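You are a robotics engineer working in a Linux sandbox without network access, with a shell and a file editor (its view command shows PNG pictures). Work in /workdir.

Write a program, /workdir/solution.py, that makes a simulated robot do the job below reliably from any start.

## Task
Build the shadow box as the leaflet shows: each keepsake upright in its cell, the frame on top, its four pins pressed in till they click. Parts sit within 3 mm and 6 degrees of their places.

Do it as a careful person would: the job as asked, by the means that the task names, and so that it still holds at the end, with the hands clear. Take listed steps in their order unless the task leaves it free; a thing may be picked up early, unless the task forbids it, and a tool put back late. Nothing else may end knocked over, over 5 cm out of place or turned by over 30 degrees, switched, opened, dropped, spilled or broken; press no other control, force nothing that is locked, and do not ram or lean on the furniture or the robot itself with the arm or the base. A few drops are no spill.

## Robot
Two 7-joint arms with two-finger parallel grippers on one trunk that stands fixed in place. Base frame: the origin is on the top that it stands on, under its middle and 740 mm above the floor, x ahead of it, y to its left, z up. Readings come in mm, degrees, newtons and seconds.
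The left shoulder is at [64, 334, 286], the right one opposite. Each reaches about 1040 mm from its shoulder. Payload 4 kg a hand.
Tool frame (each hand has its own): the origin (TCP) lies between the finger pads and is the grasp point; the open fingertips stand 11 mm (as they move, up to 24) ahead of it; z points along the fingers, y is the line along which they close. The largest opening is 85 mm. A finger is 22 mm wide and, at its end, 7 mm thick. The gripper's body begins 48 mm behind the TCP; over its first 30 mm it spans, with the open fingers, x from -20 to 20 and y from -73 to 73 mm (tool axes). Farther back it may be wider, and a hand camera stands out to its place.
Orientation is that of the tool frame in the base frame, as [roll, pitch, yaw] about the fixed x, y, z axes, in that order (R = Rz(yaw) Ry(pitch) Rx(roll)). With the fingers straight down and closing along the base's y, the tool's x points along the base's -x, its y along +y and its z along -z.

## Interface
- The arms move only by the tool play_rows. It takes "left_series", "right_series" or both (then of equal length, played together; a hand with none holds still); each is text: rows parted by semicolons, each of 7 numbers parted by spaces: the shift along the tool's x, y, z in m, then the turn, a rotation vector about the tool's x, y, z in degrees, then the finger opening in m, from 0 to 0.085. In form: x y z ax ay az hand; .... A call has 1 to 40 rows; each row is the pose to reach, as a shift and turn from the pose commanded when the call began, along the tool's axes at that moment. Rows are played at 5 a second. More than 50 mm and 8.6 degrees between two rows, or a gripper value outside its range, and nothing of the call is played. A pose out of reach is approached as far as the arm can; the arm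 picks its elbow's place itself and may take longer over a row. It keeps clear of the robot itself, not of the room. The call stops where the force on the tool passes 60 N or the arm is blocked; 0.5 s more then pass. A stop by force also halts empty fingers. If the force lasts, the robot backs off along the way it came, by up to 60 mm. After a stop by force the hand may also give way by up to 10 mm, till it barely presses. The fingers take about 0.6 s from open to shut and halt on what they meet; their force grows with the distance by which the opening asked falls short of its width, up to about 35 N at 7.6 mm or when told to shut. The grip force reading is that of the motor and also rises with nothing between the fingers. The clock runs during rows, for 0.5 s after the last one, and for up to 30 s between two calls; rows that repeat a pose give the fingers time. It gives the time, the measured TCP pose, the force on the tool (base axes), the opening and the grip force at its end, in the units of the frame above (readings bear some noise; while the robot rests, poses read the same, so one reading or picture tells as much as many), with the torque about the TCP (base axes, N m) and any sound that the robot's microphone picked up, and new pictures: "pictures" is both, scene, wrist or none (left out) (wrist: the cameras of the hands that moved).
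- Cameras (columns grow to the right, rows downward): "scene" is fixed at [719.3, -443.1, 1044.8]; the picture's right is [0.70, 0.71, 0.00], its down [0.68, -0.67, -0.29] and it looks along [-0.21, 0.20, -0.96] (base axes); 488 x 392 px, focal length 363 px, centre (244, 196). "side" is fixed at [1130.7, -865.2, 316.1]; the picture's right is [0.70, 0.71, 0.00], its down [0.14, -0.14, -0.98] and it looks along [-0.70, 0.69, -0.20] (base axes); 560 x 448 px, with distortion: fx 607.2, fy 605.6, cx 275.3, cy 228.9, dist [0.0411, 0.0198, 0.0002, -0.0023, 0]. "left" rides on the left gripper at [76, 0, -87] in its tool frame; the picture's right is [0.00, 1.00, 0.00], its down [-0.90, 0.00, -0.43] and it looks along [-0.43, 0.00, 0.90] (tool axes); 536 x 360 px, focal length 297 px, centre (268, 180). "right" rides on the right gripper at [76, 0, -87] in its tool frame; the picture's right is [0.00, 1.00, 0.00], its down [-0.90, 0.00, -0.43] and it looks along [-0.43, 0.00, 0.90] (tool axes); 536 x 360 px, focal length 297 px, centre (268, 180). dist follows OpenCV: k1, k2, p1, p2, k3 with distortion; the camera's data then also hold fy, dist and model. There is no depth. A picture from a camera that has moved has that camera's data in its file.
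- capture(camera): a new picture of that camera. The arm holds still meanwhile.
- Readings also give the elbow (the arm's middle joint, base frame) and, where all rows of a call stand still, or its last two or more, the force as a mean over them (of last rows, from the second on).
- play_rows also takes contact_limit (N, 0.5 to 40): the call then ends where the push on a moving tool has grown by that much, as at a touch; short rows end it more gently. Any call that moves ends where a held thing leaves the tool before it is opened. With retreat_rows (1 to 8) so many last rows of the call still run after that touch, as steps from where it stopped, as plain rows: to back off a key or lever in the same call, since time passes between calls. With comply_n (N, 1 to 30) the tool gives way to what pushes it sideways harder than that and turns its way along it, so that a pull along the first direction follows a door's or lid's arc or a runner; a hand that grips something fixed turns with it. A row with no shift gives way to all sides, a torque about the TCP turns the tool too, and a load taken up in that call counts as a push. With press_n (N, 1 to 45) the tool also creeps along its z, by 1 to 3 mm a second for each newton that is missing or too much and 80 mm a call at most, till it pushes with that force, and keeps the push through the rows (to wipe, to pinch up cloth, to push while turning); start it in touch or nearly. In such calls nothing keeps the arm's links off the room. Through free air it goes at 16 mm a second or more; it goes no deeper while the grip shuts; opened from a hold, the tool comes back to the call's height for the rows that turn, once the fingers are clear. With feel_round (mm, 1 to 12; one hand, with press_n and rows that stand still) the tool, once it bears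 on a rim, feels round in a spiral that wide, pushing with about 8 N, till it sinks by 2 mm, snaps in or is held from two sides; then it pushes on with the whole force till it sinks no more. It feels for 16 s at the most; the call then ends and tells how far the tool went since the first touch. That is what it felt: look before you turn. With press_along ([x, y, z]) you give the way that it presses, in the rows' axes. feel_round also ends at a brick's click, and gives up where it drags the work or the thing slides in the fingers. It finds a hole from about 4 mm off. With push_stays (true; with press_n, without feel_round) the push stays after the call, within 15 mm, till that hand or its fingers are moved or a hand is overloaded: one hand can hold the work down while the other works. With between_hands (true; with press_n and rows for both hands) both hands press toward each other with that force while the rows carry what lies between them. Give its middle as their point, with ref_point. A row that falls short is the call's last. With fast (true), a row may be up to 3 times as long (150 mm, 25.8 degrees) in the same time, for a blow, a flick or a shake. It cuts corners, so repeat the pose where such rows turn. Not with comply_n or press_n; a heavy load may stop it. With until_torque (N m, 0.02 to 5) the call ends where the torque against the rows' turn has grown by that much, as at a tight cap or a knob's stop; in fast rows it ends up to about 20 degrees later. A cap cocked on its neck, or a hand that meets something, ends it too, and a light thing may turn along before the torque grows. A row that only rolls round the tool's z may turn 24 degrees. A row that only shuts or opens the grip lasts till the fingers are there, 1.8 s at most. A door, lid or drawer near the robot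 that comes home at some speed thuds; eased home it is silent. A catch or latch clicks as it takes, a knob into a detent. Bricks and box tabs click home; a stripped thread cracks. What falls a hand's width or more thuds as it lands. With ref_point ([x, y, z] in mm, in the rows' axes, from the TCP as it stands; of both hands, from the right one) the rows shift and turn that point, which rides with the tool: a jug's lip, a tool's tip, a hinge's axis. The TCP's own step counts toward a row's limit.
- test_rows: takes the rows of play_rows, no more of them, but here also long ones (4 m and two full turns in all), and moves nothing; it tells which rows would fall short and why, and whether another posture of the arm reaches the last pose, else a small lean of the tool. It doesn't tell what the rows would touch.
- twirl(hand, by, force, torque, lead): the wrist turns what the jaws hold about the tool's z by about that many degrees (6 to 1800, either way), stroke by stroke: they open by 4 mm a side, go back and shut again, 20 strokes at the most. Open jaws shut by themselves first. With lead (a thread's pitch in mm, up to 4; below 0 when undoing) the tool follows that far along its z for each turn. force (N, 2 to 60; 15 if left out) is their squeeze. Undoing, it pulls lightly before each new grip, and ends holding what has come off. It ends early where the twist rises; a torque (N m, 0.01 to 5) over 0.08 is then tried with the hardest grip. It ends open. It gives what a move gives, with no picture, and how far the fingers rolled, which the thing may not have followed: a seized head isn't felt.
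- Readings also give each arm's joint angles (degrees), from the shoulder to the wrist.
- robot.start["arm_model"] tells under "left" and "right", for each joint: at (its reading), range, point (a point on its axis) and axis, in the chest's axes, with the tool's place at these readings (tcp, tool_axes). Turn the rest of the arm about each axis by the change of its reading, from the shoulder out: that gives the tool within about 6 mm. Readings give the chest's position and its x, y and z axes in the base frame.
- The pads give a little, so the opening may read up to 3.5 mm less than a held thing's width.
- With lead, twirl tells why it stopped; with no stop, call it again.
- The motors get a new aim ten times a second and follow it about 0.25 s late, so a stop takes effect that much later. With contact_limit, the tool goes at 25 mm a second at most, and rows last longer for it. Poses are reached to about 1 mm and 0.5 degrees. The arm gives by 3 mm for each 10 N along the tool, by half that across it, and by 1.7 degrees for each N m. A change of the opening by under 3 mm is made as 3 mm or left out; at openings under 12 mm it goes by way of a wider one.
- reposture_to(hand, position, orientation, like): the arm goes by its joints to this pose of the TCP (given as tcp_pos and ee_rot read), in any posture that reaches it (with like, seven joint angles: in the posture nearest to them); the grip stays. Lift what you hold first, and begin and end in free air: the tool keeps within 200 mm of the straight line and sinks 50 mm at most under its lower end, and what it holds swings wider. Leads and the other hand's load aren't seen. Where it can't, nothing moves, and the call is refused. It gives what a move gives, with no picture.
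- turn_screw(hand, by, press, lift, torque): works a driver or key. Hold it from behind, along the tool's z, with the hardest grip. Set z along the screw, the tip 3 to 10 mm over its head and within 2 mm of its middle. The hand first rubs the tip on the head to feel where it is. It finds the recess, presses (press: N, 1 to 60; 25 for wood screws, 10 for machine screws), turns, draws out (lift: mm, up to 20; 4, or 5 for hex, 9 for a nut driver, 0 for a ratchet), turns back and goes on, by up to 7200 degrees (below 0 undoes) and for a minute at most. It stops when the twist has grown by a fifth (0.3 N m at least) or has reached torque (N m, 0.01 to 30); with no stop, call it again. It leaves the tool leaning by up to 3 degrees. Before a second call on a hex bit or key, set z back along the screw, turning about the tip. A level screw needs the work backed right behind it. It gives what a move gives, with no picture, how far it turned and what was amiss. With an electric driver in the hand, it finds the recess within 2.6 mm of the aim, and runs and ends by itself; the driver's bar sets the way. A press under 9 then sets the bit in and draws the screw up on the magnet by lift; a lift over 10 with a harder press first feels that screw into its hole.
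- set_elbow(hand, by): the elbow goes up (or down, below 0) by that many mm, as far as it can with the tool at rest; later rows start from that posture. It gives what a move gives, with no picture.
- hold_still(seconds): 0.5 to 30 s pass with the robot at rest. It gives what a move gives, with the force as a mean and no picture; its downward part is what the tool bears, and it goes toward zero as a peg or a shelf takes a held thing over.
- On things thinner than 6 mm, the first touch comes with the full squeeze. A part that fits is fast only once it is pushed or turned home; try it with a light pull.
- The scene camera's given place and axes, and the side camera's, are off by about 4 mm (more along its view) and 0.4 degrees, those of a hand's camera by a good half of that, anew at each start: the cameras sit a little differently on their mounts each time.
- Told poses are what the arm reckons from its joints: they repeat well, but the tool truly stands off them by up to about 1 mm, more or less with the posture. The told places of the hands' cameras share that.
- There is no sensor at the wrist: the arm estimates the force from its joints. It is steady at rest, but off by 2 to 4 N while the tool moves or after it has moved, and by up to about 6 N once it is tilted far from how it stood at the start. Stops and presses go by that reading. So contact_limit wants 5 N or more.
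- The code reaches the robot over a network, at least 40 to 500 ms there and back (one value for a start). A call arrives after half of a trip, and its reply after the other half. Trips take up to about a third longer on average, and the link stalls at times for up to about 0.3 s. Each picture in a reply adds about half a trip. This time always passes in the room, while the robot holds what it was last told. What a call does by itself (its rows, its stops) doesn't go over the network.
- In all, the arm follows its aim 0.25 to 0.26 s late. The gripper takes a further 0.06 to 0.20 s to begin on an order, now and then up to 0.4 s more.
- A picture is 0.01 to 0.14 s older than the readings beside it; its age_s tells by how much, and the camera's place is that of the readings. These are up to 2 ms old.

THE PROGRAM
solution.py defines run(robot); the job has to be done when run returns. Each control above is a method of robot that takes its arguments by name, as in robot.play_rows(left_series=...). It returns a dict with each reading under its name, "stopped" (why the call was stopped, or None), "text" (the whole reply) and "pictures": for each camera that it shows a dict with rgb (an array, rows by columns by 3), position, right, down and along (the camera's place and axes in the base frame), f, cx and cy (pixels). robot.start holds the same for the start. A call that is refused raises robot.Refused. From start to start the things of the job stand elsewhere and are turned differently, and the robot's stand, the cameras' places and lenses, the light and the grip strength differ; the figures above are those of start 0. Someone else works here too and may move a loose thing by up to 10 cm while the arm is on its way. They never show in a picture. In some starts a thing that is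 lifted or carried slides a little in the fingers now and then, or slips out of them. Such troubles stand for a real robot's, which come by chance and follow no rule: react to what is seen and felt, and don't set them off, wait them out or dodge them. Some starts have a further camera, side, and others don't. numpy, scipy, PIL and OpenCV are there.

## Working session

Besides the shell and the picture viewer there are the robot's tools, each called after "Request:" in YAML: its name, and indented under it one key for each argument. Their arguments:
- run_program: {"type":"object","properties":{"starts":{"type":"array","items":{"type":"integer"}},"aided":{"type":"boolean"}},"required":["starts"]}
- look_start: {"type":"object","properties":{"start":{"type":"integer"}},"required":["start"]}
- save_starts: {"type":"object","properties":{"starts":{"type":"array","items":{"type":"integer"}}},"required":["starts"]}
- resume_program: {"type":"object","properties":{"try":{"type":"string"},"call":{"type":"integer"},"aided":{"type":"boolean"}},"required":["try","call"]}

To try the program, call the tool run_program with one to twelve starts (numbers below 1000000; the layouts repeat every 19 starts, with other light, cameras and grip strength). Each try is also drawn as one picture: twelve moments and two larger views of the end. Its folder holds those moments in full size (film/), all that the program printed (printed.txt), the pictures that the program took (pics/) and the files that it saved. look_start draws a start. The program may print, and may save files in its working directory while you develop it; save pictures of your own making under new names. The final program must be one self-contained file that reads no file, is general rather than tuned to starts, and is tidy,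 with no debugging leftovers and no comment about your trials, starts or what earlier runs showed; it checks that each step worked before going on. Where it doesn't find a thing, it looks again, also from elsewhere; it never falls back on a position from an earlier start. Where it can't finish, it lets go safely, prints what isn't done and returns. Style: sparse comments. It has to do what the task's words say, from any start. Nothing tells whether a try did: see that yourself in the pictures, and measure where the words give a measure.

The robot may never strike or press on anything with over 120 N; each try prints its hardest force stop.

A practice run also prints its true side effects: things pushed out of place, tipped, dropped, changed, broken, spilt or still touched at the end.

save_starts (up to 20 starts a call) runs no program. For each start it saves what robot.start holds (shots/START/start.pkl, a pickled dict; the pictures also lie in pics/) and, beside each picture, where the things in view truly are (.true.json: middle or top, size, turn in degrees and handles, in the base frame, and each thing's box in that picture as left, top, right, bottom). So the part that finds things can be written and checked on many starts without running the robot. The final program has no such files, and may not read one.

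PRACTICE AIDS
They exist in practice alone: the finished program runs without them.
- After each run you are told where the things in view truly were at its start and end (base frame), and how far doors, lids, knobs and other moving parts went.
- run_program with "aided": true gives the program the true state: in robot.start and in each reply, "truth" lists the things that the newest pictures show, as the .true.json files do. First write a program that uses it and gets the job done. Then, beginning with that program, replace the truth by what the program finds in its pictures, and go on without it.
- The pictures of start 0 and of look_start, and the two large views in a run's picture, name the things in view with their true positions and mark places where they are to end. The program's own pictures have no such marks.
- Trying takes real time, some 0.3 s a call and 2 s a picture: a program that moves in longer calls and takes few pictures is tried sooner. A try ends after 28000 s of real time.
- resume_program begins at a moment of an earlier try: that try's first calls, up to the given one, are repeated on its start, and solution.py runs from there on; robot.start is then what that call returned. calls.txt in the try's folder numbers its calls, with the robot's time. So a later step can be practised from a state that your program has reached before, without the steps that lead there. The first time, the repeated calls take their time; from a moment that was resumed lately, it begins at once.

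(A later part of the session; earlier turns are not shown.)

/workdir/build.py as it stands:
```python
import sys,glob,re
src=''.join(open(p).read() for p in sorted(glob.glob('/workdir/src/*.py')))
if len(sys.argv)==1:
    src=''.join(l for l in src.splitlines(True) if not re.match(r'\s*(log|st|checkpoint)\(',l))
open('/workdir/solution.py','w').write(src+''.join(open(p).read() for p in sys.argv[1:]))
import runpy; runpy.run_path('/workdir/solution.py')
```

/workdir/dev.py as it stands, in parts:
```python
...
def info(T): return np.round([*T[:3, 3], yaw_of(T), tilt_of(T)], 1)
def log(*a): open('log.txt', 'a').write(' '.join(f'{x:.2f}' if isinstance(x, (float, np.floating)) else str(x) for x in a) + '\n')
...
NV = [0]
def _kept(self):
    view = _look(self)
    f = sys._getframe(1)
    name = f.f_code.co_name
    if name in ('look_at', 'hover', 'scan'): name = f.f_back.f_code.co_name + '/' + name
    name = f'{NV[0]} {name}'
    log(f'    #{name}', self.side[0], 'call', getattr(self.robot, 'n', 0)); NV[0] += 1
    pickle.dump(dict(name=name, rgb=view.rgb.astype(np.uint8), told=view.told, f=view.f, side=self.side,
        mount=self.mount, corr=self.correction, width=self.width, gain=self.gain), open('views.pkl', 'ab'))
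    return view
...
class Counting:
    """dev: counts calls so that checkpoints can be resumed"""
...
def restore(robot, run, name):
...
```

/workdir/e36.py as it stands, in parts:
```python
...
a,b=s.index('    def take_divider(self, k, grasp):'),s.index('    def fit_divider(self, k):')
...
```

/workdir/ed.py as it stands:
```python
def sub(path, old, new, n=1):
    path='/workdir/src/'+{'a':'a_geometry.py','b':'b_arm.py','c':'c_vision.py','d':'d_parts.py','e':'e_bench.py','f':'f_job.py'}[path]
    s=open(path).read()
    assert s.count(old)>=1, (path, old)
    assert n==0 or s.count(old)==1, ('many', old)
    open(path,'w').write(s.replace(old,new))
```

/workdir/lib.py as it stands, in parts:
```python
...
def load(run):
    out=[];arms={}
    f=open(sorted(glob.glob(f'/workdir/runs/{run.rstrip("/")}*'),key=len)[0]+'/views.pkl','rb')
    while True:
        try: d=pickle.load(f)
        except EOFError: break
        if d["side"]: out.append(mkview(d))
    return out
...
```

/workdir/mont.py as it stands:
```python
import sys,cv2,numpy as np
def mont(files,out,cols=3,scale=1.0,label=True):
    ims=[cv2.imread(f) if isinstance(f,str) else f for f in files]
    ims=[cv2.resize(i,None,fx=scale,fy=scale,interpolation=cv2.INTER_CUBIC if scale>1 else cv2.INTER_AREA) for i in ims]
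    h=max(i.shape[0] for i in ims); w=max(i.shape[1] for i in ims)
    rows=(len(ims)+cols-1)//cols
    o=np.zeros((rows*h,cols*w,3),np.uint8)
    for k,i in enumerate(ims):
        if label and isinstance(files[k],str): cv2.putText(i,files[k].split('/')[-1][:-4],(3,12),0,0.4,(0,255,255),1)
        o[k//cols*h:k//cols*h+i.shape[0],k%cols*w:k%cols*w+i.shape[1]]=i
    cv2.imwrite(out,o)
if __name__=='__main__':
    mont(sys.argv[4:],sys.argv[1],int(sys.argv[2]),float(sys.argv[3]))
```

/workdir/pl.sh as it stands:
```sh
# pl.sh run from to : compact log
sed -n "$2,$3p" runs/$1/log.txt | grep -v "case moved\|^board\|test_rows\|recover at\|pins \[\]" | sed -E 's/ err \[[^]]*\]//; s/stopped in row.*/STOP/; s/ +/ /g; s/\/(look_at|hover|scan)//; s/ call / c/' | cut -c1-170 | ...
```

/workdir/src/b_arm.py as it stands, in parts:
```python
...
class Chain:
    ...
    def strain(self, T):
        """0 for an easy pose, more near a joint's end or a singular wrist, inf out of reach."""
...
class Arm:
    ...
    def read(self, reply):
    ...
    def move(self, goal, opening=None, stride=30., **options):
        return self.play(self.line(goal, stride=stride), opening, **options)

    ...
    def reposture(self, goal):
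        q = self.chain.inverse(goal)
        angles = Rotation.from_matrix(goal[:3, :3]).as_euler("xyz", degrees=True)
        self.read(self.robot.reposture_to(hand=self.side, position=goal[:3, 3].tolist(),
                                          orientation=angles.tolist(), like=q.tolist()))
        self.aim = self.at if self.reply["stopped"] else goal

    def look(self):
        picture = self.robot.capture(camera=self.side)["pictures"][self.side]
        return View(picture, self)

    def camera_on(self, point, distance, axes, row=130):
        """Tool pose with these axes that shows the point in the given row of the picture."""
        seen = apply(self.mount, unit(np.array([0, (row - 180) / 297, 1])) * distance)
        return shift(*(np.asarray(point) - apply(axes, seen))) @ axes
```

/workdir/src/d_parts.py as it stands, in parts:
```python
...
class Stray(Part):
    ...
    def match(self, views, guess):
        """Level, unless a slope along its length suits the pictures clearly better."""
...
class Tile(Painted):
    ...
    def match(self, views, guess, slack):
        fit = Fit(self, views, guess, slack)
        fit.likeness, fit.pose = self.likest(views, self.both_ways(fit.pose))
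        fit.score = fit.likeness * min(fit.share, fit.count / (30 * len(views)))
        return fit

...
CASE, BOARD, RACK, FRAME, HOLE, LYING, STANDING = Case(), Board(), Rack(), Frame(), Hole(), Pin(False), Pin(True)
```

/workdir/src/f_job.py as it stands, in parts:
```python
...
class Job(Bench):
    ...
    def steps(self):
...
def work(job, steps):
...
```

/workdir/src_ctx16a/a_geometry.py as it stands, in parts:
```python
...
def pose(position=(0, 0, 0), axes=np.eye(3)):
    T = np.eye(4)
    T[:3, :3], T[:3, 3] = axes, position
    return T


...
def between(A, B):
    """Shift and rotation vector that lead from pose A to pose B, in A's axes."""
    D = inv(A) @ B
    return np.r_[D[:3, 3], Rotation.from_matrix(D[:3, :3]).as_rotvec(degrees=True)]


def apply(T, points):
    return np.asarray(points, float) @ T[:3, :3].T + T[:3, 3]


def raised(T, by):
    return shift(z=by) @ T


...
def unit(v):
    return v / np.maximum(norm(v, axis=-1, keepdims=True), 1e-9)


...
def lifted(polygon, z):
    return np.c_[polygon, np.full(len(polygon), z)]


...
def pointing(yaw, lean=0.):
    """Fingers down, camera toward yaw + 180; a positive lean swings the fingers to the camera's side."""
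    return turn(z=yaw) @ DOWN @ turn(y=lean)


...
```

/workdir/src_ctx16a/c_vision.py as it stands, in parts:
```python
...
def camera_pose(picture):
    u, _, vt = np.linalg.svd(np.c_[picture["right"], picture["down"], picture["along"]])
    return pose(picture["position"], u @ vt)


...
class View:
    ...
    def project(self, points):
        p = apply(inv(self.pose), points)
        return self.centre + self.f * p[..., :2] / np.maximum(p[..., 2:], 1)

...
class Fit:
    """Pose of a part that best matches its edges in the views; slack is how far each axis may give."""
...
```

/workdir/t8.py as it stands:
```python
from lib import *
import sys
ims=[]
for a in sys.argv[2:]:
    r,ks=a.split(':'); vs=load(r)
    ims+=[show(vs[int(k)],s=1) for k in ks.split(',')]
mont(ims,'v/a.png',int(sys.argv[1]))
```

View /workdir/runs/132_start137/film.png

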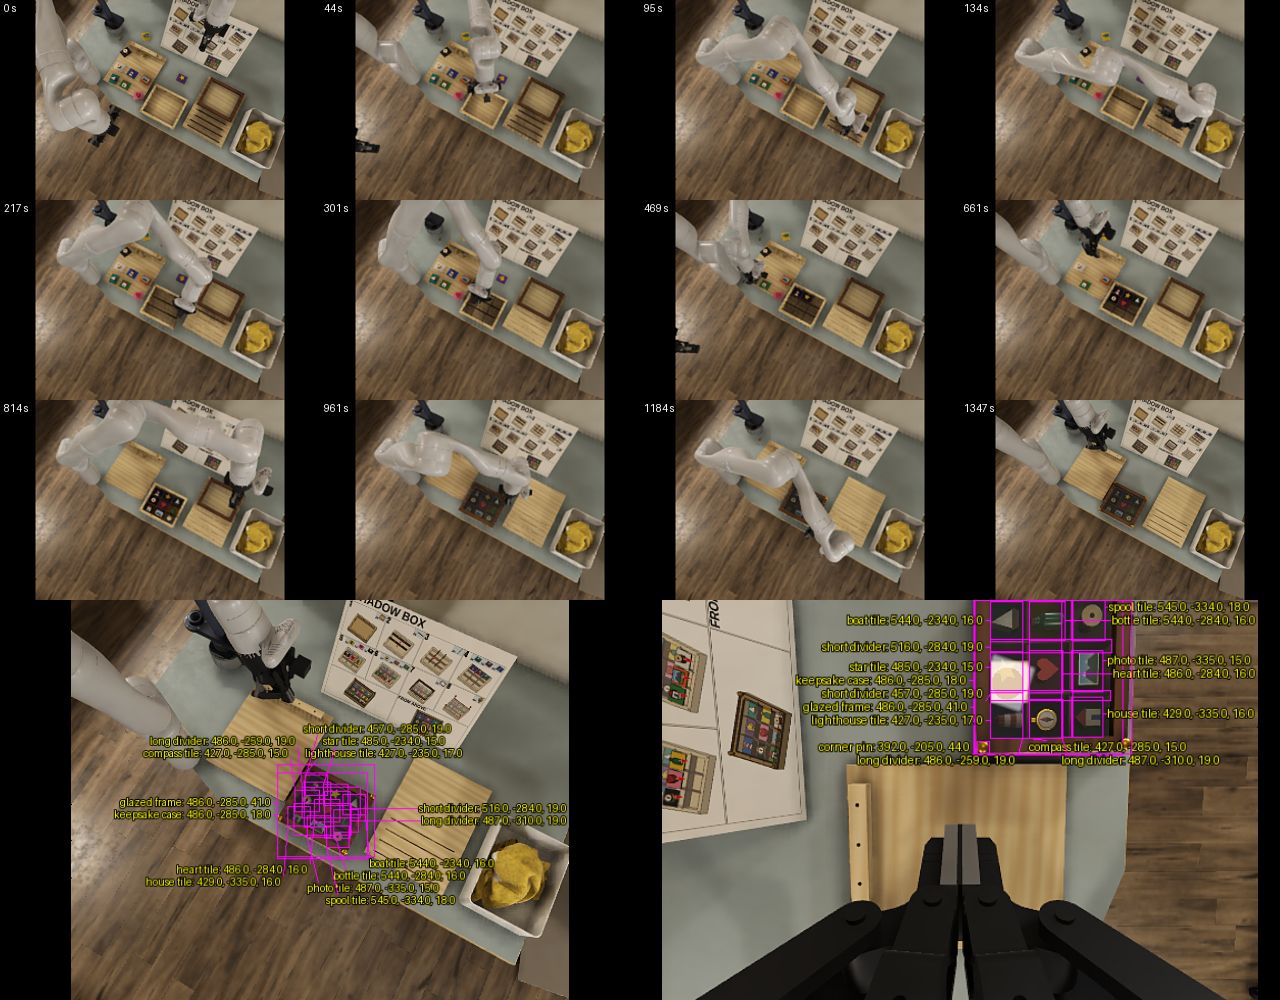

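```bash
cd /workdir && cp -r src src_ctx17a && grep -n "SETBACK\|STEP" runs/131_start129/log.txt | head -14; ./pl.sh 131_start129 45 140 | cut -c1-140
```

```text
1:STEP finding the case 0.00
9:STEP setting up the left camera 30.90
18:STEP setting up the right camera 61.60
27:STEP finding the kit 92.50
31:STEP a long divider 92.50
48:STEP a long divider 139.70
134:SETBACK a long divider it does not go into its grooves 
136:SETBACK clearing the hand it slipped out of the fingers 
137:STEP a long divider 340.40
168:STEP a short divider 458.70
185:STEP a short divider 505.90
202:STEP the lighthouse 557.00
217:STEP the star 604.50
233:STEP the boat 649.50
 entered at [ 513.6 -167.4 69.3] F [ 1. -1.7 -0.8] w 2.70 
 down 0.1 at [ 513.6 -168.1 43.1] F [ 0.3 -3.4 4.3] w 2.70 
 cp 17 c69
STEP a long divider 139.70
 #18 find_dividers r c72dividers [(157, array([ 740.3, -249.4, 30. , -3.6, 0. ])), (181, array([ 736.2, -315.3, 30. , -3.6, 0.1]))]
 #19 take_standing r c75 seen [-0.77 -0.74 -0. 0. 0.01 -0.01] 0.89 66.10
 gripped at [ 743.1 -316.4 42. ] F [ 0.2 -2. 0.6] w 2.70 
 #20 square_up r c82 on wall 2.7 at [ 514.7 -274.5 76.4] F [ 1.8 -2.3 2.8] w 2.70 STOP
 rocked 1.8 at [ 515.6 -274.1 75.6] F [ 0.5 -2.2 6.8] w 2.70 
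 eased 1.8 at [ 515.9 -274.1 75.6] F [ 2.3 -2.4 2.9] w 2.70 
 #21 fit_divider r c88 in hand [-1.1 0.91 -0.04 -0. 0.02 0.04] 0.97 32.00 2.70
 entered at [ 515.2 -219.3 74.7] F [ 0.9 -0.2 6.4] w 2.70 
 entered again at [ 516.9 -220.8 73.3] F [0.4 0. 4.6] w 2.70 
 #22 square_up r c94 on wall -0.4 at [ 517.5 -275.7 75.3] F [ 1.1 -2.1 1.1] w 2.70 STOP
 rocked -0.9 at [ 518.5 -275.7 74.8] F [ 0.6 -1.8 5.5] w 2.70 
 eased -0.8 at [ 519.2 -274.7 75. ] F [ 1.3 -2.6 1.3] w 2.70 
 #23 fit_divider r c100 in hand [ 0.13 0.15 -0.06 -0. 0.02 -0.13] 0.94 31.00 2.70
 entered at [ 518.9 -223.2 74.1] F [ 2.1 -4.7 3.2] w 2.70 
 entered again at [ 516.3 -222.9 73.6] F [ 1.4 -2.5 3.3] w 2.70 
 #24 square_up r c106 on wall -0.3 at [ 514.5 -276.2 74.8] F [-0.1 -2.1 2. ] w 2.70 STOP
 rocked -1.0 at [ 516. -276.5 74.2] F [ 0.3 -3.1 4.1] w 2.70 
 eased -1.3 at [ 516.5 -276.5 73.9] F [ 0.3 -3.5 2.3] w 2.70 
 #25 fit_divider r c112 in hand [-0.13 0.02 -0.06 0.18 0.03 -0.03] 0.97 33.00 2.70
 entered at [ 513.3 -220.4 74.2] F [-1.2 -1.7 7.8] w 2.70 
 entered again at [ 512.8 -221. 73.5] F [ 0.4 -3.4 6.3] w 2.70 
 #26 square_up r c118 on wall -0.1 at [ 513.2 -277.3 74. ] F [ 0.1 -1.8 1.7] w 2.70 STOP
 rocked -0.6 at [ 514.6 -276.6 73.4] F [ 0. -1.7 6.9] w 2.70 
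 eased -0.7 at [ 514.6 -276.6 73.4] F [ 1.3 -1.4 3.1] w 2.70 
 #27 fit_divider r c124 in hand [-0.13 -0.06 -0.07 -0. 0.03 0.07] 0.97 31.00 2.70
 entered at [ 512.9 -222.5 73.4] F [-0.6 -3.9 8.5] w 2.70 
 entered again at [ 511.3 -221.7 73.2] F [ 1.9 -2.5 6.8] w 2.70 
 #28 square_up r c130 on wall -0.7 at [ 513.9 -276.4 72.8] F [ 1.4 -1. 1.8] w 2.70 STOP
 rocked -1.2 at [ 514.2 -276.7 72.4] F [ 0.3 -2. 4.7] w 2.70 
 eased -1.3 at [ 514.2 -276.6 72.3] F [ 0.4 -1.9 0.9] w 2.70 
 #29 fit_divider r c136 in hand [-0.33 0. -0.05 -0. 0.02 -0.02] 0.94 30.00 2.70
 entered at [ 510.9 -220.4 70.6] F [ 1.1 -1. 3.1] w 2.70 
 entered again at [ 512.5 -220.7 70.2] F [-0.2 -1.3 3.4] w 2.70 
 #30 square_up r c142 on wall 0.1 at [ 512.8 -276.7 72.5] F [ 0.8 -1.8 1.1] w 2.70 STOP
 rocked -0.8 at [ 514.2 -276.7 71.7] F [-1.1 -2. 7.1] w 2.70 
 eased -0.9 at [ 513.9 -276.5 71.6] F [ 0.3 -1.9 1.4] w 2.70 
 #31 fit_divider r c148 in hand [-0.13 -0.07 -0.07 0. 0.03 0.05] 1.00 32.00 2.70
 entered at [ 511.8 -223. 69.3] F [ 2.4 -2.1 3.4] w 2.70 
 entered again at [ 513.1 -222.6 68.5] F [ 0.5 -1.6 3.4] w 2.70 
 #32 square_up r c154 on wall 0.3 at [ 513.3 -278.3 72. ] F [ 1.3 -3.2 1.1] w 2.70 STOP
 rocked -0.8 at [ 513.1 -278.2 70.9] F [ 1.1 -2. 7.7] w 2.70 
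 eased -0.8 at [ 513.1 -278.3 70.9] F [ 0.9 -1.9 1.6] w 2.70 
 #33 fit_divider r c160 in hand [10.39 0.02 -0.07 0. 0.03 -0.02] 0.93 28.00 2.70
 entered at [ 503.1 -223.1 68.8] F [ 1.3 -1.5 2.9] w 2.70 
 entered again at [ 504.4 -223.3 68.4] F [ 0.2 -2.5 2.5] w 2.70 
 #34 square_up r c166 on wall 0.1 at [ 502.2 -279. 71. ] F [ 0.7 -2.3 1.4] w 2.70 STOP
 rocked -0.8 at [ 503.5 -279.2 70.1] F [ 1.8 -3.2 7.2] w 2.70 
 eased -0.8 at [ 503.5 -279.3 70.1] F [ 1.4 -3.6 1.5] w 2.70 
 #35 fit_divider r c172 in hand [-10.57 0.03 -0.04 -0. 0.02 -0. ] 1.00 32.00 2.70
 entered at [ 515.7 -225.4 69.2] F [ 1.6 -3.5 4. ] w 2.70 
 entered again at [ 513.4 -224.5 68.8] F [ 3.1 -1.9 3.3] w 2.70 
SETBACK a long divider it does not go into its grooves 
SETBACK clearing the hand it slipped out of the fingers 
STEP a long divider 340.40
 #36 find_dividers r c180dividers [(157, array([ 739.7, -250.5, 30. , -3.5, 0. ]))]
 #37 find_dividers r c183
```

```bash
cd /workdir && sed -n 31,64p runs/131_start129/log.txt | cut -c1-170; rm -f v/a.png; python3 t8.py 3 131_start129:17,21,23,25,29,35
```

```text
STEP a long divider 92.50
    #14 find_dividers/look_at r call 47
dividers [(157, array([ 739.7, -248.8,   30.1,   -3.6,    0.1])), (181, array([ 737.5, -281.8,   30. ,   -3.6,    0. ])), (181, array([ 735.5, -314.7,   30. ,   -3.5,    
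    #15 take_standing r call 50
  seen [ 0.09 -0.26  0.   -0.03 -0.   -0.06] 0.58 45.51
   gripped at [ 744.9 -282.4   41.8] err [ 0.1 -0.2 -0.1 -0.  -0.1  0. ] F [ 1.1 -1.5  0.3] w 2.70  
    #16 square_up/hover r call 57
  case moved [ 0.18 -0.4   0.52  0.03] 0.91 74.40 [0.2  0.07 0.05]
   on wall 0.2 at [ 513.3 -112.1   73.9] err [ 0.6 -0.3  0.2  0.2  0.1  0.2] F [ 2.1 -1.3  0.4] w 2.70 stopped in row 9 (right hand): the force on the tool changed by as 
   rocked -0.7 at [ 514.4 -111.9   73.1] err [ 2.7 -0.5 -2.4  0.2  0.9  0.1] F [ 0.9 -1.8  3.4] w 2.70  
   eased -0.8 at [ 514.4 -111.9   73. ] err [ 0.2 -0.  -0.6 -0.   0.1 -0. ] F [ 0.6 -3.   2. ] w 2.70  
    #17 fit_divider/hover r call 63
  in hand [-0.6   0.88 -0.04 -0.    0.02  0.04] 0.97 32.00 2.70
  case moved [-0.2   0.07 -0.47 -0.03] 1.00 123.00 [0.04 0.06 0.03]
   entered at [ 513.6 -167.4   69.3] err [ 0.4  0.   0.3  0.3  0.2 -0. ] F [ 1.  -1.7 -0.8] w 2.70  
   down 0.1 at [ 513.6 -168.1   43.1] err [ 1.   0.  -1.2  0.3  0.1 -0. ] F [ 0.3 -3.4  4.3] w 2.70  
    cp 17 call 69
STEP a long divider 139.70
    #18 find_dividers/look_at r call 72
dividers [(157, array([ 740.3, -249.4,   30. ,   -3.6,    0. ])), (181, array([ 736.2, -315.3,   30. ,   -3.6,    0.1]))]
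    #19 take_standing r call 75
  seen [-0.77 -0.74 -0.    0.    0.01 -0.01] 0.89 66.10
   gripped at [ 743.1 -316.4   42. ] err [ 0.6 -0.1 -0.2  0.2  0.   0.1] F [ 0.2 -2.   0.6] w 2.70  
    #20 square_up/hover r call 82
  case moved [ 1.09 -1.41  0.13  0.15] 0.91 75.00 [0.2  0.07 0.05]
   on wall 2.7 at [ 514.7 -274.5   76.4] err [ 1.1  0.2  0.3 -0.  -0.1  0.1] F [ 1.8 -2.3  2.8] w 2.70 stopped in row 9 (right hand): the force on the tool changed by as 
   rocked 1.8 at [ 515.6 -274.1   75.6] err [ 3.  -0.2 -2.4  0.1  1.   0.2] F [ 0.5 -2.2  6.8] w 2.70  
   eased 1.8 at [ 515.9 -274.1   75.6] err [ 0.5 -0.  -0.5  0.   0.1 -0. ] F [ 2.3 -2.4  2.9] w 2.70  
    #21 fit_divider/hover r call 88
  in hand [-1.1   0.91 -0.04 -0.    0.02  0.04] 0.97 32.00 2.70
  case moved [ 0.18 -0.01 -0.26  0.09] 1.00 122.00 [0.04 0.06 0.03]
   entered at [ 515.2 -219.3   74.7] err [ 1.1 -0.5 -2.5  0.2 -0.1 -0.3] F [ 0.9 -0.2  6.4] w 2.70  
   entered again at [ 516.9 -220.8   73.3] err [ 0.3  1.  -1.3  0.2 -0.5 -0.2] F [0.4 0.  4.6] w 2.70  
    #22 square_up/hover r call 94
```

View /workdir/v/a.png

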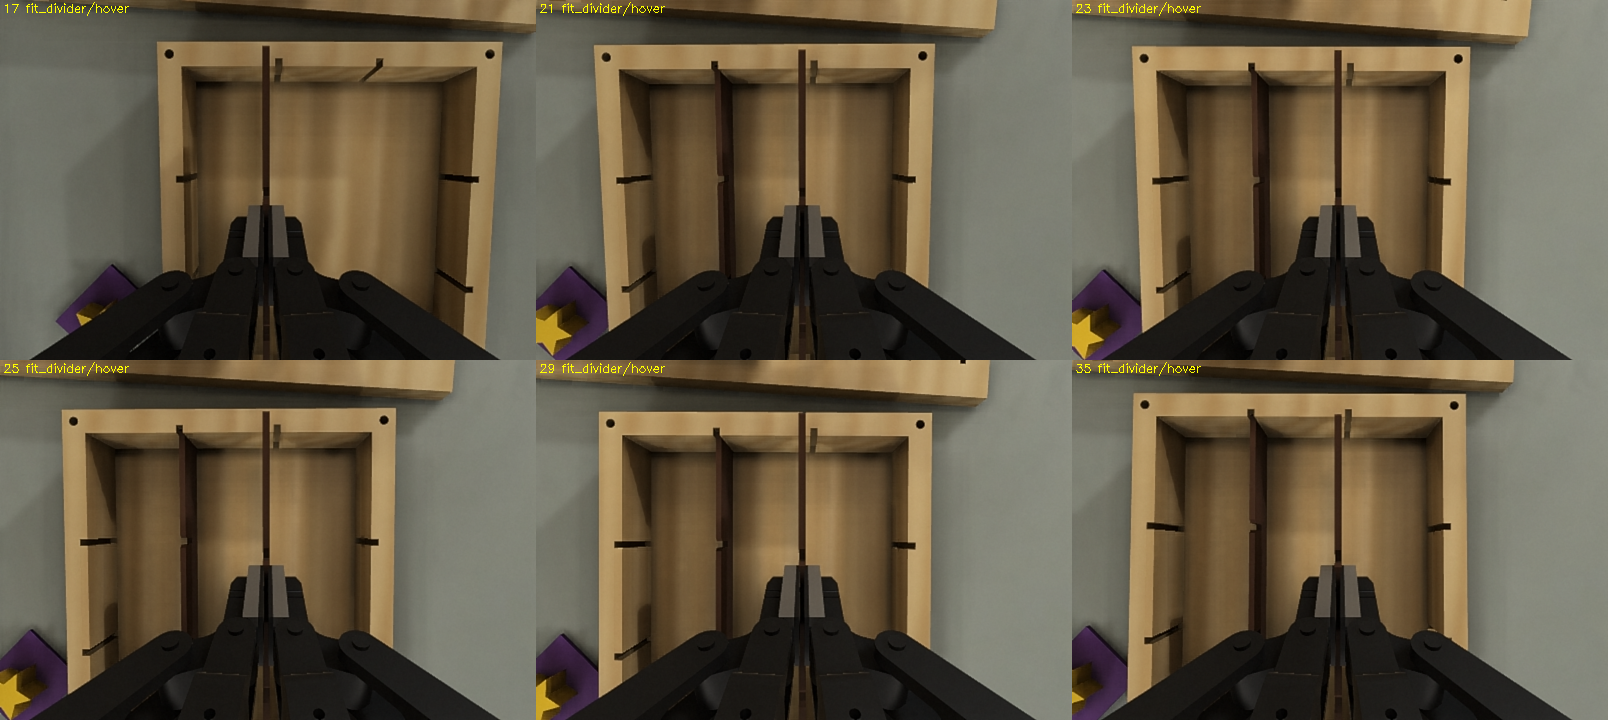

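```bash
cd /workdir && cat > exp.py <<'EOF'
def run(robot):
    job = restore(robot, '131_start129', 17)
    arm, left = job.right, job.left
    arm.read(robot.start); arm.aim = arm.at; arm.opening = -0 ; arm.opening = 0
    left.read(robot.start); left.aim = left.at
    point = arm.at[:3, 3] + (0, 0, -25)
    best = None
    for yaw in range(0, 360, 10):
        for lean in range(-50, 51, 5):
            T = left.camera_on(point, 270, pointing(yaw, lean), 120)
            d = (T @ left.mount)[:3, 2]
            c = -d @ unit(np.array([0, -1, -0.45])) + (0 if left.chain.strain(T) < np.inf else 9)
            if best is None or c < best[0]: best = (c, T)
    print(best[0], best[1][:3, 3])
    left.reposture(raised(best[1], 80)); left.move(best[1], 85)
    v = left.look()
    r = robot.capture(camera='left')
    print([t for t in r.get('truth', []) if 'long' in str(t)][:3])
    print(arm.at.round(2).tolist())
EOF
python3 build.py dev.py exp.py
```

```text
(no output)
```

Request:
resume_program:
  try: "131_start129"
  call: 88
  aided: true

```text
start 129: the program ran to its end; ended at 179 s after 4 calls; force stops 0; side effects: sb long0 is still touched; picture: runs/133_start129/film.png
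truly, at the start (base frame, mm): keepsake case middle [505.0, -192.0, 18.0], turned 0.0 degrees; lighthouse tile middle [248.0, -205.0, 19.0], turned -3.0 degrees; star tile middle [441.0, -56.0, 9.0], turned -45.0 degrees; boat tile middle [163.0, -282.0, 18.0], turned 3.0 degrees; compass tile middle [163.0, -128.0, 17.0], turned -1.0 degrees; heart tile middle [355.0, -320.0, 17.0], turned -25.0 degrees; bottle tile middle [226.0, 29.0, 10.0], turned 173.0 degrees; house tile middle [248.0, -282.0, 18.0], turned 1.0 degrees; photo tile middle [328.0, -169.0, 17.0], turned -53.0 degrees; spool tile middle [163.0, -205.0, 20.0], turned 0.0 degrees; long divider middle [735.0, -314.0, 17.0], turned -4.0 degrees; short divider middle [740.0, -248.0, 17.0], turned -4.0 degrees; long divider middle [738.0, -281.0, 17.0], turned -4.0 degrees; short divider middle [742.0, -215.0, 17.0], turned -4.0 degrees; glazed frame middle [749.0, -104.0, 20.0], turned -4.0 degrees; corner pin middle [221.0, -74.0, 14.0], turned -121.0 degrees
truly, at the end (base frame, mm): keepsake case middle [506.0, -193.0, 18.0], turned 0.0 degrees; lighthouse tile middle [248.0, -205.0, 19.0], turned -3.0 degrees; star tile middle [441.0, -56.0, 9.0], turned -45.0 degrees; boat tile middle [163.0, -282.0, 18.0], turned 3.0 degrees; compass tile middle [163.0, -128.0, 17.0], turned -1.0 degrees; heart tile middle [355.0, -320.0, 17.0], turned -25.0 degrees; bottle tile middle [226.0, 29.0, 10.0], turned 173.0 degrees; house tile middle [248.0, -282.0, 18.0], turned 1.0 degrees; photo tile middle [328.0, -169.0, 17.0], turned -53.0 degrees; spool tile middle [163.0, -205.0, 20.0], turned 0.0 degrees; long divider middle [502.0, -213.0, 55.0], turned 0.0 degrees; short divider middle [740.0, -250.0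, 17.0], turned -4.0 degrees; long divider middle [506.0, -168.0, 19.0], turned 0.0 degrees; short divider middle [742.0, -217.0, 17.0], turned -4.0 degrees; glazed frame middle [749.0, -105.0, 20.0], turned -4.0 degrees; corner pin middle [221.0, -74.0, 14.0], turned -121.0 degrees
-0.9999850837859429 [ 509.61 -109.24  196.39]
[{'name': 'long divider', 'centre': [502.0, -213.0, 55.0], 'size': [181.0, 3.0, 26.0], 'yaw': 0.0, 'tilt': 0, 'foot_top_z': [42.0, 68.0]}, {'name': 'long divider', 'centre': [506.0, -168.0, 19.0], 'size': [181.0, 3.0, 26.0], 'yaw': 0.0, 'tilt': 0, 'foot_top_z': [6.0, 32.0]}]
[[0.93, 0.0, 0.36, 509.5], [0.0, -1.0, 0.0, -213.0], [0.36, -0.0, -0.93, 81.4], [0.0, 0.0, 0.0, 1.0]]
```

```bash
cd /workdir && cat > t50.py <<'EOF'
from lib import *
vs=load('131_start129')
n,d=pickle.load(open('runs/131_start129/cp_17.pkl','rb'))
ims=[]
for i in (17,21,23):
    v=vs[i]
    f=Fit(CASE,[v],d['case'],[3,3,.7,.05,.05,2])
    print(info(f.pose),info(v.tool), v.pose[:3,3], between(np.eye(4),v.d['corr']))
    g=[apply(f.pose,(90,y,0)) for y in (25.5,-25.5)]
    print(v.project(np.array(g)).round(1), apply(inv(v.tool),np.array(g))[:,1])
    im=v.d['rgb'].copy(); S=6
    c=im[20:110,200:330]; c=cv2.resize(c,None,fx=S,fy=S,interpolation=cv2.INTER_CUBIC)
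    for y in (25.5,-25.5):
        P=v.project(apply(f.pose,lifted(np.array([[87,y-1.5],[90.5,y-1.5],[90.5,y+1.5],[87,y+1.5]]),0)))
        cv2.polylines(c,[np.int32((P-(200,20)+.5)*S)],True,(0,255,0),1)
    ims.append(c[...,::-1])
cv2.imwrite('v/a.png',np.hstack(ims[:2]))
EOF
rm -f v/a.png; python3 t50.py
```

```text
[ 505.5 -193.1   36.1    0.1    0. ] [ 508.6 -162.4   79.9 -179.2  159.2] [ 546.07 -162.6   190.5 ] [ 0.88  2.02 -2.25  0.35 -0.   -0.04]
[[278.3  59.7]
 [379.2  59.7]] [ 5.28 56.28]
[ 506.8 -194.5   35.9    0.3    0. ] [ 510.6 -214.6   81.4 -179.4  159.1] [ 547.87 -214.79  192.  ] [ 0.88  2.02 -2.25  0.35 -0.   -0.04]
[[178.1  62.2]
 [277.6  61.7]] [-46.01   4.99]
[ 508.4 -195.4   36.1    0.3    0. ] [ 512.3 -215.9   81.4 -178.8  158.3] [ 548.14 -216.    192.47] [ 0.88  2.02 -2.25  0.35 -0.   -0.04]
[[179.   64. ]
 [277.9  64.1]] [-45.83   5.17]
```

View /workdir/v/a.png

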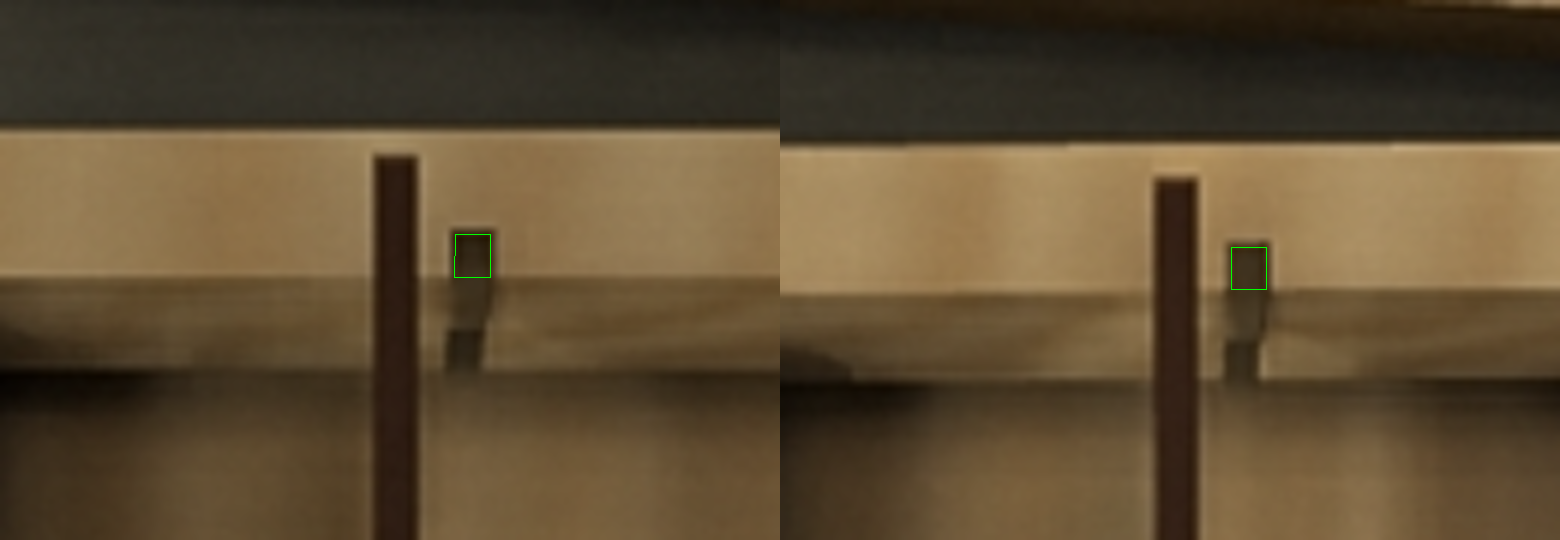

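```bash
cd /workdir && sed -n 1,75p src/c_vision.py; grep -n "def calibrate" -A32 src/c_vision.py; cat lib.py; grep -n "^88 \|^87 " runs/131_start129/trace.txt | cut -c1-140
```

```text
# ---------------------------------------------------------------- pictures

def camera_pose(picture):
    u, _, vt = np.linalg.svd(np.c_[picture["right"], picture["down"], picture["along"]])
    return pose(picture["position"], u @ vt)


def gripper_blocks(opening):
    """Convex blocks round the fingers, in the tool frame."""
    tip, gap = fingertip(opening), opening / 2
    blocks = []
    for s in (1, -1):
        blocks.append(prism(rectangle(24, 9, 0, s * (gap + 3.5)), tip - 39, tip + 0.5))
        blocks.append(np.vstack([lifted(rectangle(17, 12, 0, s * (gap + 7)), tip - 17),
                                 lifted(rectangle(30, 26, 0, s * (gap + 15)), tip - 45)]))
        blocks.append(np.vstack([lifted(rectangle(41, 18, 0, s * (gap + 6)), tip - 38),
                                 lifted(rectangle(41, 70, 0, s * 40), -62)]))
    return blocks


class View:
    def __init__(self, picture, arm):
        self.rgb = picture["rgb"].astype(np.float32)
        self.f = picture["f"]
        self.centre = np.array([picture["cx"], picture["cy"]]) - 0.5
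        self.told = camera_pose(picture)
        self.arm = arm
        self.free = np.zeros(self.rgb.shape[:2], np.uint8)
        self.free[3:-3, 3:-3] = 1
        self.tool = self.told @ inv(arm.mount)
        for block in gripper_blocks(arm.width):
            self.hide(apply(self.tool, block))

    @property
    def pose(self):
        return self.told @ self.arm.correction

    @property
    def gain(self):
        return self.arm.gain

    def colours(self, points):
        """Balanced colours at the points, and which of them are in sight."""
        uv = self.project(points)[None]
        return sample(self.rgb, uv)[0] * self.gain, sample(self.free, uv, cv2.INTER_NEAREST)[0] > 0

    def project(self, points):
        p = apply(inv(self.pose), points)
        return self.centre + self.f * p[..., :2] / np.maximum(p[..., 2:], 1)

    def point_at(self, uv, z):
        """Where the ray through a pixel meets the level z."""
        eye, ray = self.pose[:3, 3], self.pose[:3, :3] @ np.r_[(uv - self.centre) / self.f, 1]
        return eye + ray * (z - eye[2]) / min(ray[2], -0.05)

    def hull(self, points):
        return cv2.convexHull(np.round(self.project(points)).clip(-9999, 9999).astype(np.int32))

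    def hide(self, points, mask=None, margin=3):
        mask = self.free if mask is None else mask
        hull = self.hull(points)
        cv2.fillConvexPoly(mask, hull, 0)
        cv2.polylines(mask, [hull], True, 0, 2 * margin + 1)

    def overhead(self, image, grid, z):
        """The image as it would lie on the level z, and where it is known."""
        uv = self.project(np.dstack([grid, np.full(grid.shape[:2], z)]))
        return sample(image, uv), sample(self.free, uv, cv2.INTER_NEAREST) > 0


def sample(image, uv, how=cv2.INTER_LINEAR):
    if not uv.size:
        return np.zeros(uv.shape[:2] + image.shape[2:], image.dtype)
209:def calibrate(arm, part, views, T):
210-    """Finds how the hand camera really sits, from views of one part that stands level."""
211-    slack = np.r_[20, 20, 0.5, 0.02, 0.02, 5, 3, 3, 3, 0.4, 0.4, 0.4, [0.3, 0.3, 0.3, 0.04, 0.04, 0.04] * len(views)]
212-    stiffness, guess = np.diag(1 / slack ** 2), T
213-    for reach in (8, 4, 2, 2):
214-        marks = [Marks(view, part, T, reach) for view in views]
215-        for _ in range(4):
216-            H, g = stiffness.copy(), np.zeros(len(slack))
217-            g[:12] = stiffness[:12, :12] @ np.r_[between(T, guess), between(arm.correction, np.eye(4))]
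218-            for k, m in enumerate(marks):
219-                error, of_part, of_camera = m.errors(T)
220-                J = np.zeros((len(error), len(slack)))
221-                J[:, :6], J[:, 6:12], J[:, 12 + 6 * k:18 + 6 * k] = of_part, of_camera, of_camera
222-                weighted = J.T * robust(error, m.strength, reach)
223-                H += weighted @ J
224-                g -= weighted @ error
225-            d = np.linalg.solve(H, g)
226-            T, arm.correction = T @ step(d[:6]), arm.correction @ step(d[6:12])
227-    return T
228-
229-
230-def area_grid(box, size):
231-    x0, x1, y0, y1 = box
232-    return np.dstack(np.meshgrid(np.arange(x0, x1, size), np.arange(y0, y1, size)))
233-
234-
235-def search(part, views, box, z, size, yaws, keep=3):
236-    """Level poses in the box at which the part's outline lies best on edges of its tone."""
237-    grid = area_grid(box, size)
238-    edges = part.outline(np.array([0, 0, 1e4]), 8)
239-    total, known = np.zeros(grid.shape, np.float32), np.zeros(grid.shape[:2], np.float32)
240-    for view in views:
241-        tone, seen = view.overhead(part.tone(view.rgb * view.gain), grid, z)
import glob,pickle,types
for _p in sorted(glob.glob('/workdir/src/*.py'))+['/workdir/dev.py']: exec(compile(open(_p).read(),_p,'exec'))
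from mont import mont
def load(run):
    out=[];arms={}
    f=open(sorted(glob.glob(f'/workdir/runs/{run.rstrip("/")}*'),key=len)[0]+'/views.pkl','rb')
    while True:
        try: d=pickle.load(f)
        except EOFError: break
        if d["side"]: out.append(mkview(d))
    return out
def mkview(d):
    T=d['told']; h,w=d['rgb'].shape[:2]
    a=d['side'] and types.SimpleNamespace(side=d['side'],mount=d['mount'],correction=d['corr'],width=d['width'],gain=d.get('gain',np.ones(3,np.float32)),load=[])
    v=View(dict(rgb=d['rgb'],f=d['f'],cx=w/2,cy=h/2,position=T[:3,3],right=T[:3,0],down=T[:3,1],along=T[:3,2]),a); v.name=d['name']; v.d=d
    return v
def show(v,fits=(),s=2,mask=False,crop=None):
    im=cv2.resize(v.rgb.clip(0,255).astype(np.uint8)[...,::-1].copy(),None,fx=s,fy=s,interpolation=cv2.INTER_CUBIC).copy()
    if mask:
        m=cv2.resize(v.free,None,fx=s,fy=s,interpolation=0); cv2.drawContours(im,cv2.findContours(m,cv2.RETR_LIST,1)[0],-1,(255,0,255),1)
    for f in fits:
        for m in f.marks:
            if m.view is v and len(m.points):
                e=m.errors(f.pose)[0]
                for p,ee,ss in zip(v.project(apply(f.pose,m.points)),e,m.strength):
                    cv2.circle(im,tuple(int(x) for x in (p+.5)*s),1,(0,255,0) if abs(ee)<.8 and ss>.5 else (0,0,255),-1)
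    if crop is not None: im=im[int(crop[1]*s):int(crop[3]*s),int(crop[0]*s):int(crop[2]*s)].copy()
    cv2.putText(im,str(getattr(v,'name','')),(3,12),0,0.4,(0,255,255),1)
    return im
import json
def truth(i):
    seen={}
    for f in glob.glob(f'/workdir/shots/{i%19}/pics/*.true.json'):
        for t in json.load(open(f))['things']: seen[t['name']]=t
    return seen
68:87 170.4 right at [ 509.4 -212.7   80.8] rot [-179.9, -21.0, -0.1] q [ 29.7  30.7  14.6 122.5  -7.6   7.6 -11. ] F [ 2.  -3.4 -0.4] w 2.7
```

```bash
cd /workdir && cat > t51.py <<'EOF'
from lib import *
import re,sys
for run in sys.argv[1:]:
    vs=load(run); tr={}
    for l in open(f'runs/{run}/trace.txt'):
        m=re.match(r'(\d+) [\d.]+ (\w+) at \[(.*?)\] rot \[(.*?)\]',l)
        if m: tr[(int(m[1]),m[2][0])]=pose([float(x) for x in m[3].split()],Rotation.from_euler('xyz',[float(x) for x in m[4].split(',')],degrees=True).as_matrix())
    D={'l':[],'r':[]}
    for l in open(f'runs/{run}/log.txt'):
        m=re.match(r'    #(\d+) (\S+) (\w) call (\d+)',l)
        if m and (int(m[4])-1,m[3]) in tr: D[m[3]].append(between(tr[int(m[4])-1,m[3]],vs[int(m[1])].tool))
    for s in 'r':
        a=np.array(D[s]); print(run,s,len(a),'median',np.median(a,0).round(2),'std',a.std(0).round(2), 'mount',between(np.eye(4),[v for v in vs if v.d['side'][0]==s][0].d['mount'])[:3].round(1),'corr',between(np.eye(4),vs[-1].d['corr']).round(1))
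EOF
python3 t51.py 131_start128 131_start129 131_start130 131_start131 131_start132 131_start133 131_start134 131_start135 131_start136 131_start137 131_start138 131_start139
```

```text
131_start128 r 82 median [-0.7   0.86 -0.34  0.07 -0.01 -0.04] std [0.47 0.49 0.34 0.06 0.05 0.04] mount [ 76.1  -0.5 -86.8] corr [ 1.7  0.2  0.2 -0.2 -0.1 -0. ]
131_start129 r 112 median [ 0.89  1.53 -0.03 -0.06 -0.13 -0.04] std [0.56 0.58 0.36 0.07 0.06 0.06] mount [ 75.1  -0.9 -87.1] corr [ 0.9  2.  -2.2  0.3 -0.  -0. ]
131_start130 r 86 median [-1.4  -0.52 -0.32  0.   -0.03  0.  ] std [0.56 0.67 0.33 0.05 0.05 0.05] mount [ 76.6   0.1 -86.8] corr [-1.  -1.3  0.6  0.   0.1 -0.1]
131_start131 r 66 median [ 0.65  0.67  0.15  0.01 -0.06 -0.04] std [0.37 0.38 0.26 0.06 0.05 0.05] mount [ 75.1  -0.3 -87.1] corr [-0.7  0.1 -0.5 -0.2  0.  -0.2]
131_start132 r 75 median [-0.68  0.52 -0.25 -0.06  0.03 -0.02] std [0.52 0.54 0.31 0.07 0.07 0.06] mount [ 76.1  -0.2 -86.9] corr [-1.  -1.5  1.2 -0.2  0.1 -0.1]
131_start133 r 74 median [ 0.9   0.07 -0.01  0.04 -0.03 -0.05] std [0.45 0.42 0.38 0.07 0.07 0.05] mount [ 75.   0. -87.] corr [-2.4 -0.6  1.7  0.1  0.2  0.1]
131_start134 r 69 median [-0.47  0.81  0.03  0.03  0.01 -0.  ] std [0.51 0.56 0.27 0.04 0.04 0.04] mount [ 76.   -0.7 -87.1] corr [-1.6  0.4  2.7 -0.   0.1  0. ]
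131_start135 r 75 median [-1.12 -0.41 -0.68  0.17 -0.1   0.06] std [0.46 0.53 0.34 0.08 0.1  0.07] mount [ 76.3   0.1 -86.6] corr [-2.1  0.6  1.5 -0.2  0.   0.2]
131_start136 r 68 median [ 0.07 -0.47  0.22 -0.03  0.17  0.  ] std [0.46 0.37 0.36 0.08 0.08 0.04] mount [ 75.9   0.2 -87. ] corr [-2.3 -1.4 -0.2  0.  -0.   0.1]
131_start137 r 77 median [-0.86  0.9  -0.23  0.09 -0.03 -0.01] std [0.45 0.59 0.27 0.07 0.06 0.04] mount [ 76.8  -0.6 -86.6] corr [-0.1  3.1  3.1 -0.2 -0.1 -0. ]
131_start138 r 91 median [ 0.06  0.99  0.07 -0.07 -0.05  0.01] std [0.48 0.42 0.26 0.05 0.05 0.05] mount [ 75.5  -0.5 -87.2] corr [ 0.8  1.2 -1.7  0.1 -0.1  0.1]
131_start139 r 85 median [ 0.05 -0.67 -0.09 -0.06 -0.12  0.  ] std [0.46 0.37 0.36 0.06 0.07 0.05] mount [ 75.6   0.5 -87.1] corr [ 0.4  0.5  0.4 -0.1  0.3 -0.1]
```

```bash
cd /workdir && cat > t52.py <<'EOF'
from lib import *
import re,sys
for run in sys.argv[1:]:
    vs=load(run); tr={}
    for l in open(f'runs/{run}/trace.txt'):
        m=re.match(r'(\d+) [\d.]+ (\w+) at \[(.*?)\] rot \[(.*?)\]',l)
        if m: tr[(int(m[1]),m[2][0])]=pose([float(x) for x in m[3].split()],Rotation.from_euler('xyz',[float(x) for x in m[4].split(',')],degrees=True).as_matrix())
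    D=[];X=[];dy=[]
    L=open(f'runs/{run}/log.txt').read().split('\n')
    for i,l in enumerate(L):
        m=re.match(r'    #(\d+) (\S+) (\w) call (\d+)',l)
        if m and m[3]=='r' and (int(m[4])-1,m[3]) in tr:
            v=vs[int(m[1])]; M=v.d['mount'].copy(); M[:3,3]=(76,0,-87)
            A=tr[int(m[4])-1,m[3]]; T=v.told@inv(M)
            D.append((A-T)[:3,3]); X.append(np.r_[A[:3,3],A[:3,0]])
            if 'fit_divider' in m[2] and 'in hand' in L[i+1]: dy.append(float(re.findall(r'-?\d+\.?\d*',L[i+1])[1]))
    D=np.array(D); X=np.array(X); M=v.d['mount']
    A=np.c_[np.ones(len(X)),X[:,:3]/300,X[:,3:5]]; c=np.linalg.lstsq(A,D,rcond=None)[0]
    print(run[4:],'base median',np.median(D,0).round(2),'std',D.std(0).round(2),'resid',(D-A@c).std(0).round(2),'mount',(M[:3,3]-(76,0,-87)).round(1),'dy',dy[:4])
EOF
python3 t52.py 131_start128 131_start129 131_start130 131_start131 131_start132 131_start133 131_start134 131_start135 131_start136 131_start137 131_start138 131_start139; python3 - <<'EOF'
import pickle,glob,numpy as np
from scipy.spatial.transform import Rotation
for f in sorted(glob.glob('/workdir/shots/*/start.pkl'))[:6]:
    s=pickle.load(open(f,'rb')); p=s['pictures']['right']
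    R=Rotation.from_euler('xyz',s['right_ee_rot'],degrees=True).as_matrix()
    print(f.split('/')[3],(R.T@(np.array(p['position'])-s['right_tcp_pos'])).round(2),(R.T@np.array(p['along'])).round(4),(R.T@np.array(p['right'])).round(4),[k for k in p if k not in('rgb',)])
EOF
```

```text
start128 base median [ 0.63  0.42 -0.02] std [0.31 0.31 0.34] resid [0.27 0.26 0.32] mount [ 0.1 -0.5  0.2] dy [0.57, 0.6, 0.53, 0.51]
start129 base median [-0.14  0.76 -0.15] std [0.33 0.38 0.35] resid [0.24 0.26 0.34] mount [-0.9 -0.9 -0.1] dy [0.88, 0.91, 0.15, 0.02]
start130 base median [ 1.03 -0.31 -0.  ] std [0.32 0.3  0.3 ] resid [0.24 0.21 0.29] mount [0.6 0.1 0.2] dy [-0.19, -0.26, 0.03, -0.23]
start131 base median [-0.01  0.43  0.03] std [0.32 0.32 0.27] resid [0.25 0.17 0.25] mount [-0.9 -0.3 -0.1] dy [0.52, 0.48, -0.03, 0.38]
start132 base median [ 0.68  0.39 -0.02] std [0.28 0.29 0.35] resid [0.23 0.24 0.32] mount [ 0.1 -0.2  0.1] dy [0.29, 0.25, 0.23, 0.25]
start133 base median [-0.41  0.09 -0.06] std [0.37 0.31 0.38] resid [0.27 0.26 0.36] mount [-1.  0.  0.] dy [0.24, 0.3, 0.24, 0.19]
start134 base median [0.18 0.79 0.03] std [0.25 0.27 0.23] resid [0.18 0.18 0.22] mount [ 0.  -0.7 -0.1] dy [0.54, 0.48, 0.55, 0.53]
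start135 base median [ 0.88 -0.25 -0.14] std [0.34 0.32 0.35] resid [0.23 0.16 0.3 ] mount [0.3 0.1 0.4] dy [-0.35, -0.28, -0.29, -0.31]
start136 base median [-0.03 -0.56  0.21] std [0.26 0.19 0.39] resid [0.24 0.17 0.38] mount [-0.1  0.2  0. ] dy [0.48, 0.1, 0.03, 0.04]
start137 base median [0.49 0.4  0.15] std [0.31 0.31 0.24] resid [0.23 0.21 0.24] mount [ 0.8 -0.6  0.4] dy [1.01, 0.87, -0.08, 0.67]
start138 base median [ 0.27  0.7  -0.03] std [0.31 0.3  0.27] resid [0.22 0.22 0.26] mount [-0.5 -0.5 -0.2] dy [1.0, 0.06, 0.02, 0.69]
start139 base median [ 0.25 -0.41 -0.11] std [0.37 0.39 0.39] resid [0.24 0.25 0.36] mount [-0.4  0.5 -0.1] dy [-0.59, -0.69, -0.92, -0.91]
0 [ 75.2   0.  -87.1] [-4.299e-01  2.000e-04  9.029e-01] [-1.e-03  1.e+00 -7.e-04] ['position', 'right', 'down', 'along', 'f', 'cx', 'cy', 'age_s']
1 [ 75.15   0.17 -86.93] [-0.4297  0.0027  0.903 ] [ 0.0013  1.     -0.0024] ['position', 'right', 'down', 'along', 'f', 'cx', 'cy', 'age_s']
10 [ 74.6   0.1 -87.2] [-4.307e-01 -2.000e-04  9.025e-01] [8.e-04 1.e+00 5.e-04] ['position', 'right', 'down', 'along', 'f', 'cx', 'cy', 'age_s']
11 [ 75.4   -0.55 -87.  ] [-0.4313 -0.0022  0.9023] [1.0e-04 1.0e+00 2.4e-03] ['position', 'right', 'down', 'along', 'f', 'cx', 'cy', 'age_s']
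12 [ 75.75   0.75 -87.13] [-4.299e-01 -2.000e-04  9.029e-01] [-2.e-04  1.e+00  1.e-04] ['position', 'right', 'down', 'along', 'f', 'cx', 'cy', 'age_s']
13 [ 75.6   -0.85 -87.07] [-0.4284  0.0011  0.9036] [ 3.e-04  1.e+00 -1.e-03] ['position', 'right', 'down', 'along', 'f', 'cx', 'cy', 'age_s']
```

```bash
cd /workdir && cat > e46.py <<'EOF'
from ed import sub
sub('b', '''        picture = self.robot.capture(camera=self.side)["pictures"][self.side]
        return View(picture, self)
''', '''        self.read(self.robot.capture(camera=self.side))
        return View(self.reply["pictures"][self.side], self)
''')
sub('c', '''class View:
    def __init__(self, picture, arm):
''', '''class View:
    """A hand camera's picture. Its place is reckoned from the tool's reading, by which the arm is steered."""

    def __init__(self, picture, arm):
''')
sub('c', '''        self.told = camera_pose(picture)
        self.arm = arm
''', '''        self.arm = arm
        self.tool = pose(arm.at[:3, 3], (camera_pose(picture) @ inv(arm.mount))[:3, :3])
        self.told = self.tool @ arm.mount
''')
sub('c', '''        self.tool = self.told @ inv(arm.mount)
        for block''', '''        for block''')
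EOF
python3 e46.py; sed -i "s/types.SimpleNamespace(side=d\['side'\],/types.SimpleNamespace(side=d['side'],at=T@inv(d['mount']),/" lib.py
python3 - <<'EOF'
s=open('/workdir/dev.py').read()
s=s.replace("""    name = f'{NV[0]} {name}'
""","""    name = f'{NV[0]} {name}'
    open('offs.txt', 'a').write(f"{self.side} {(view.told - camera_pose(self.reply['pictures'][self.side]))[:3, 3]} {between(self.aim, self.at)}\\n")
""")
open('/workdir/dev.py','w').write(s)
EOF
cat > exp.py <<'EOF'
def run(robot):
    job = Job(Counting(robot))
    work(job, job.steps()[:8])
EOF
python3 build.py dev.py exp.py
```

```text
(no output)
```

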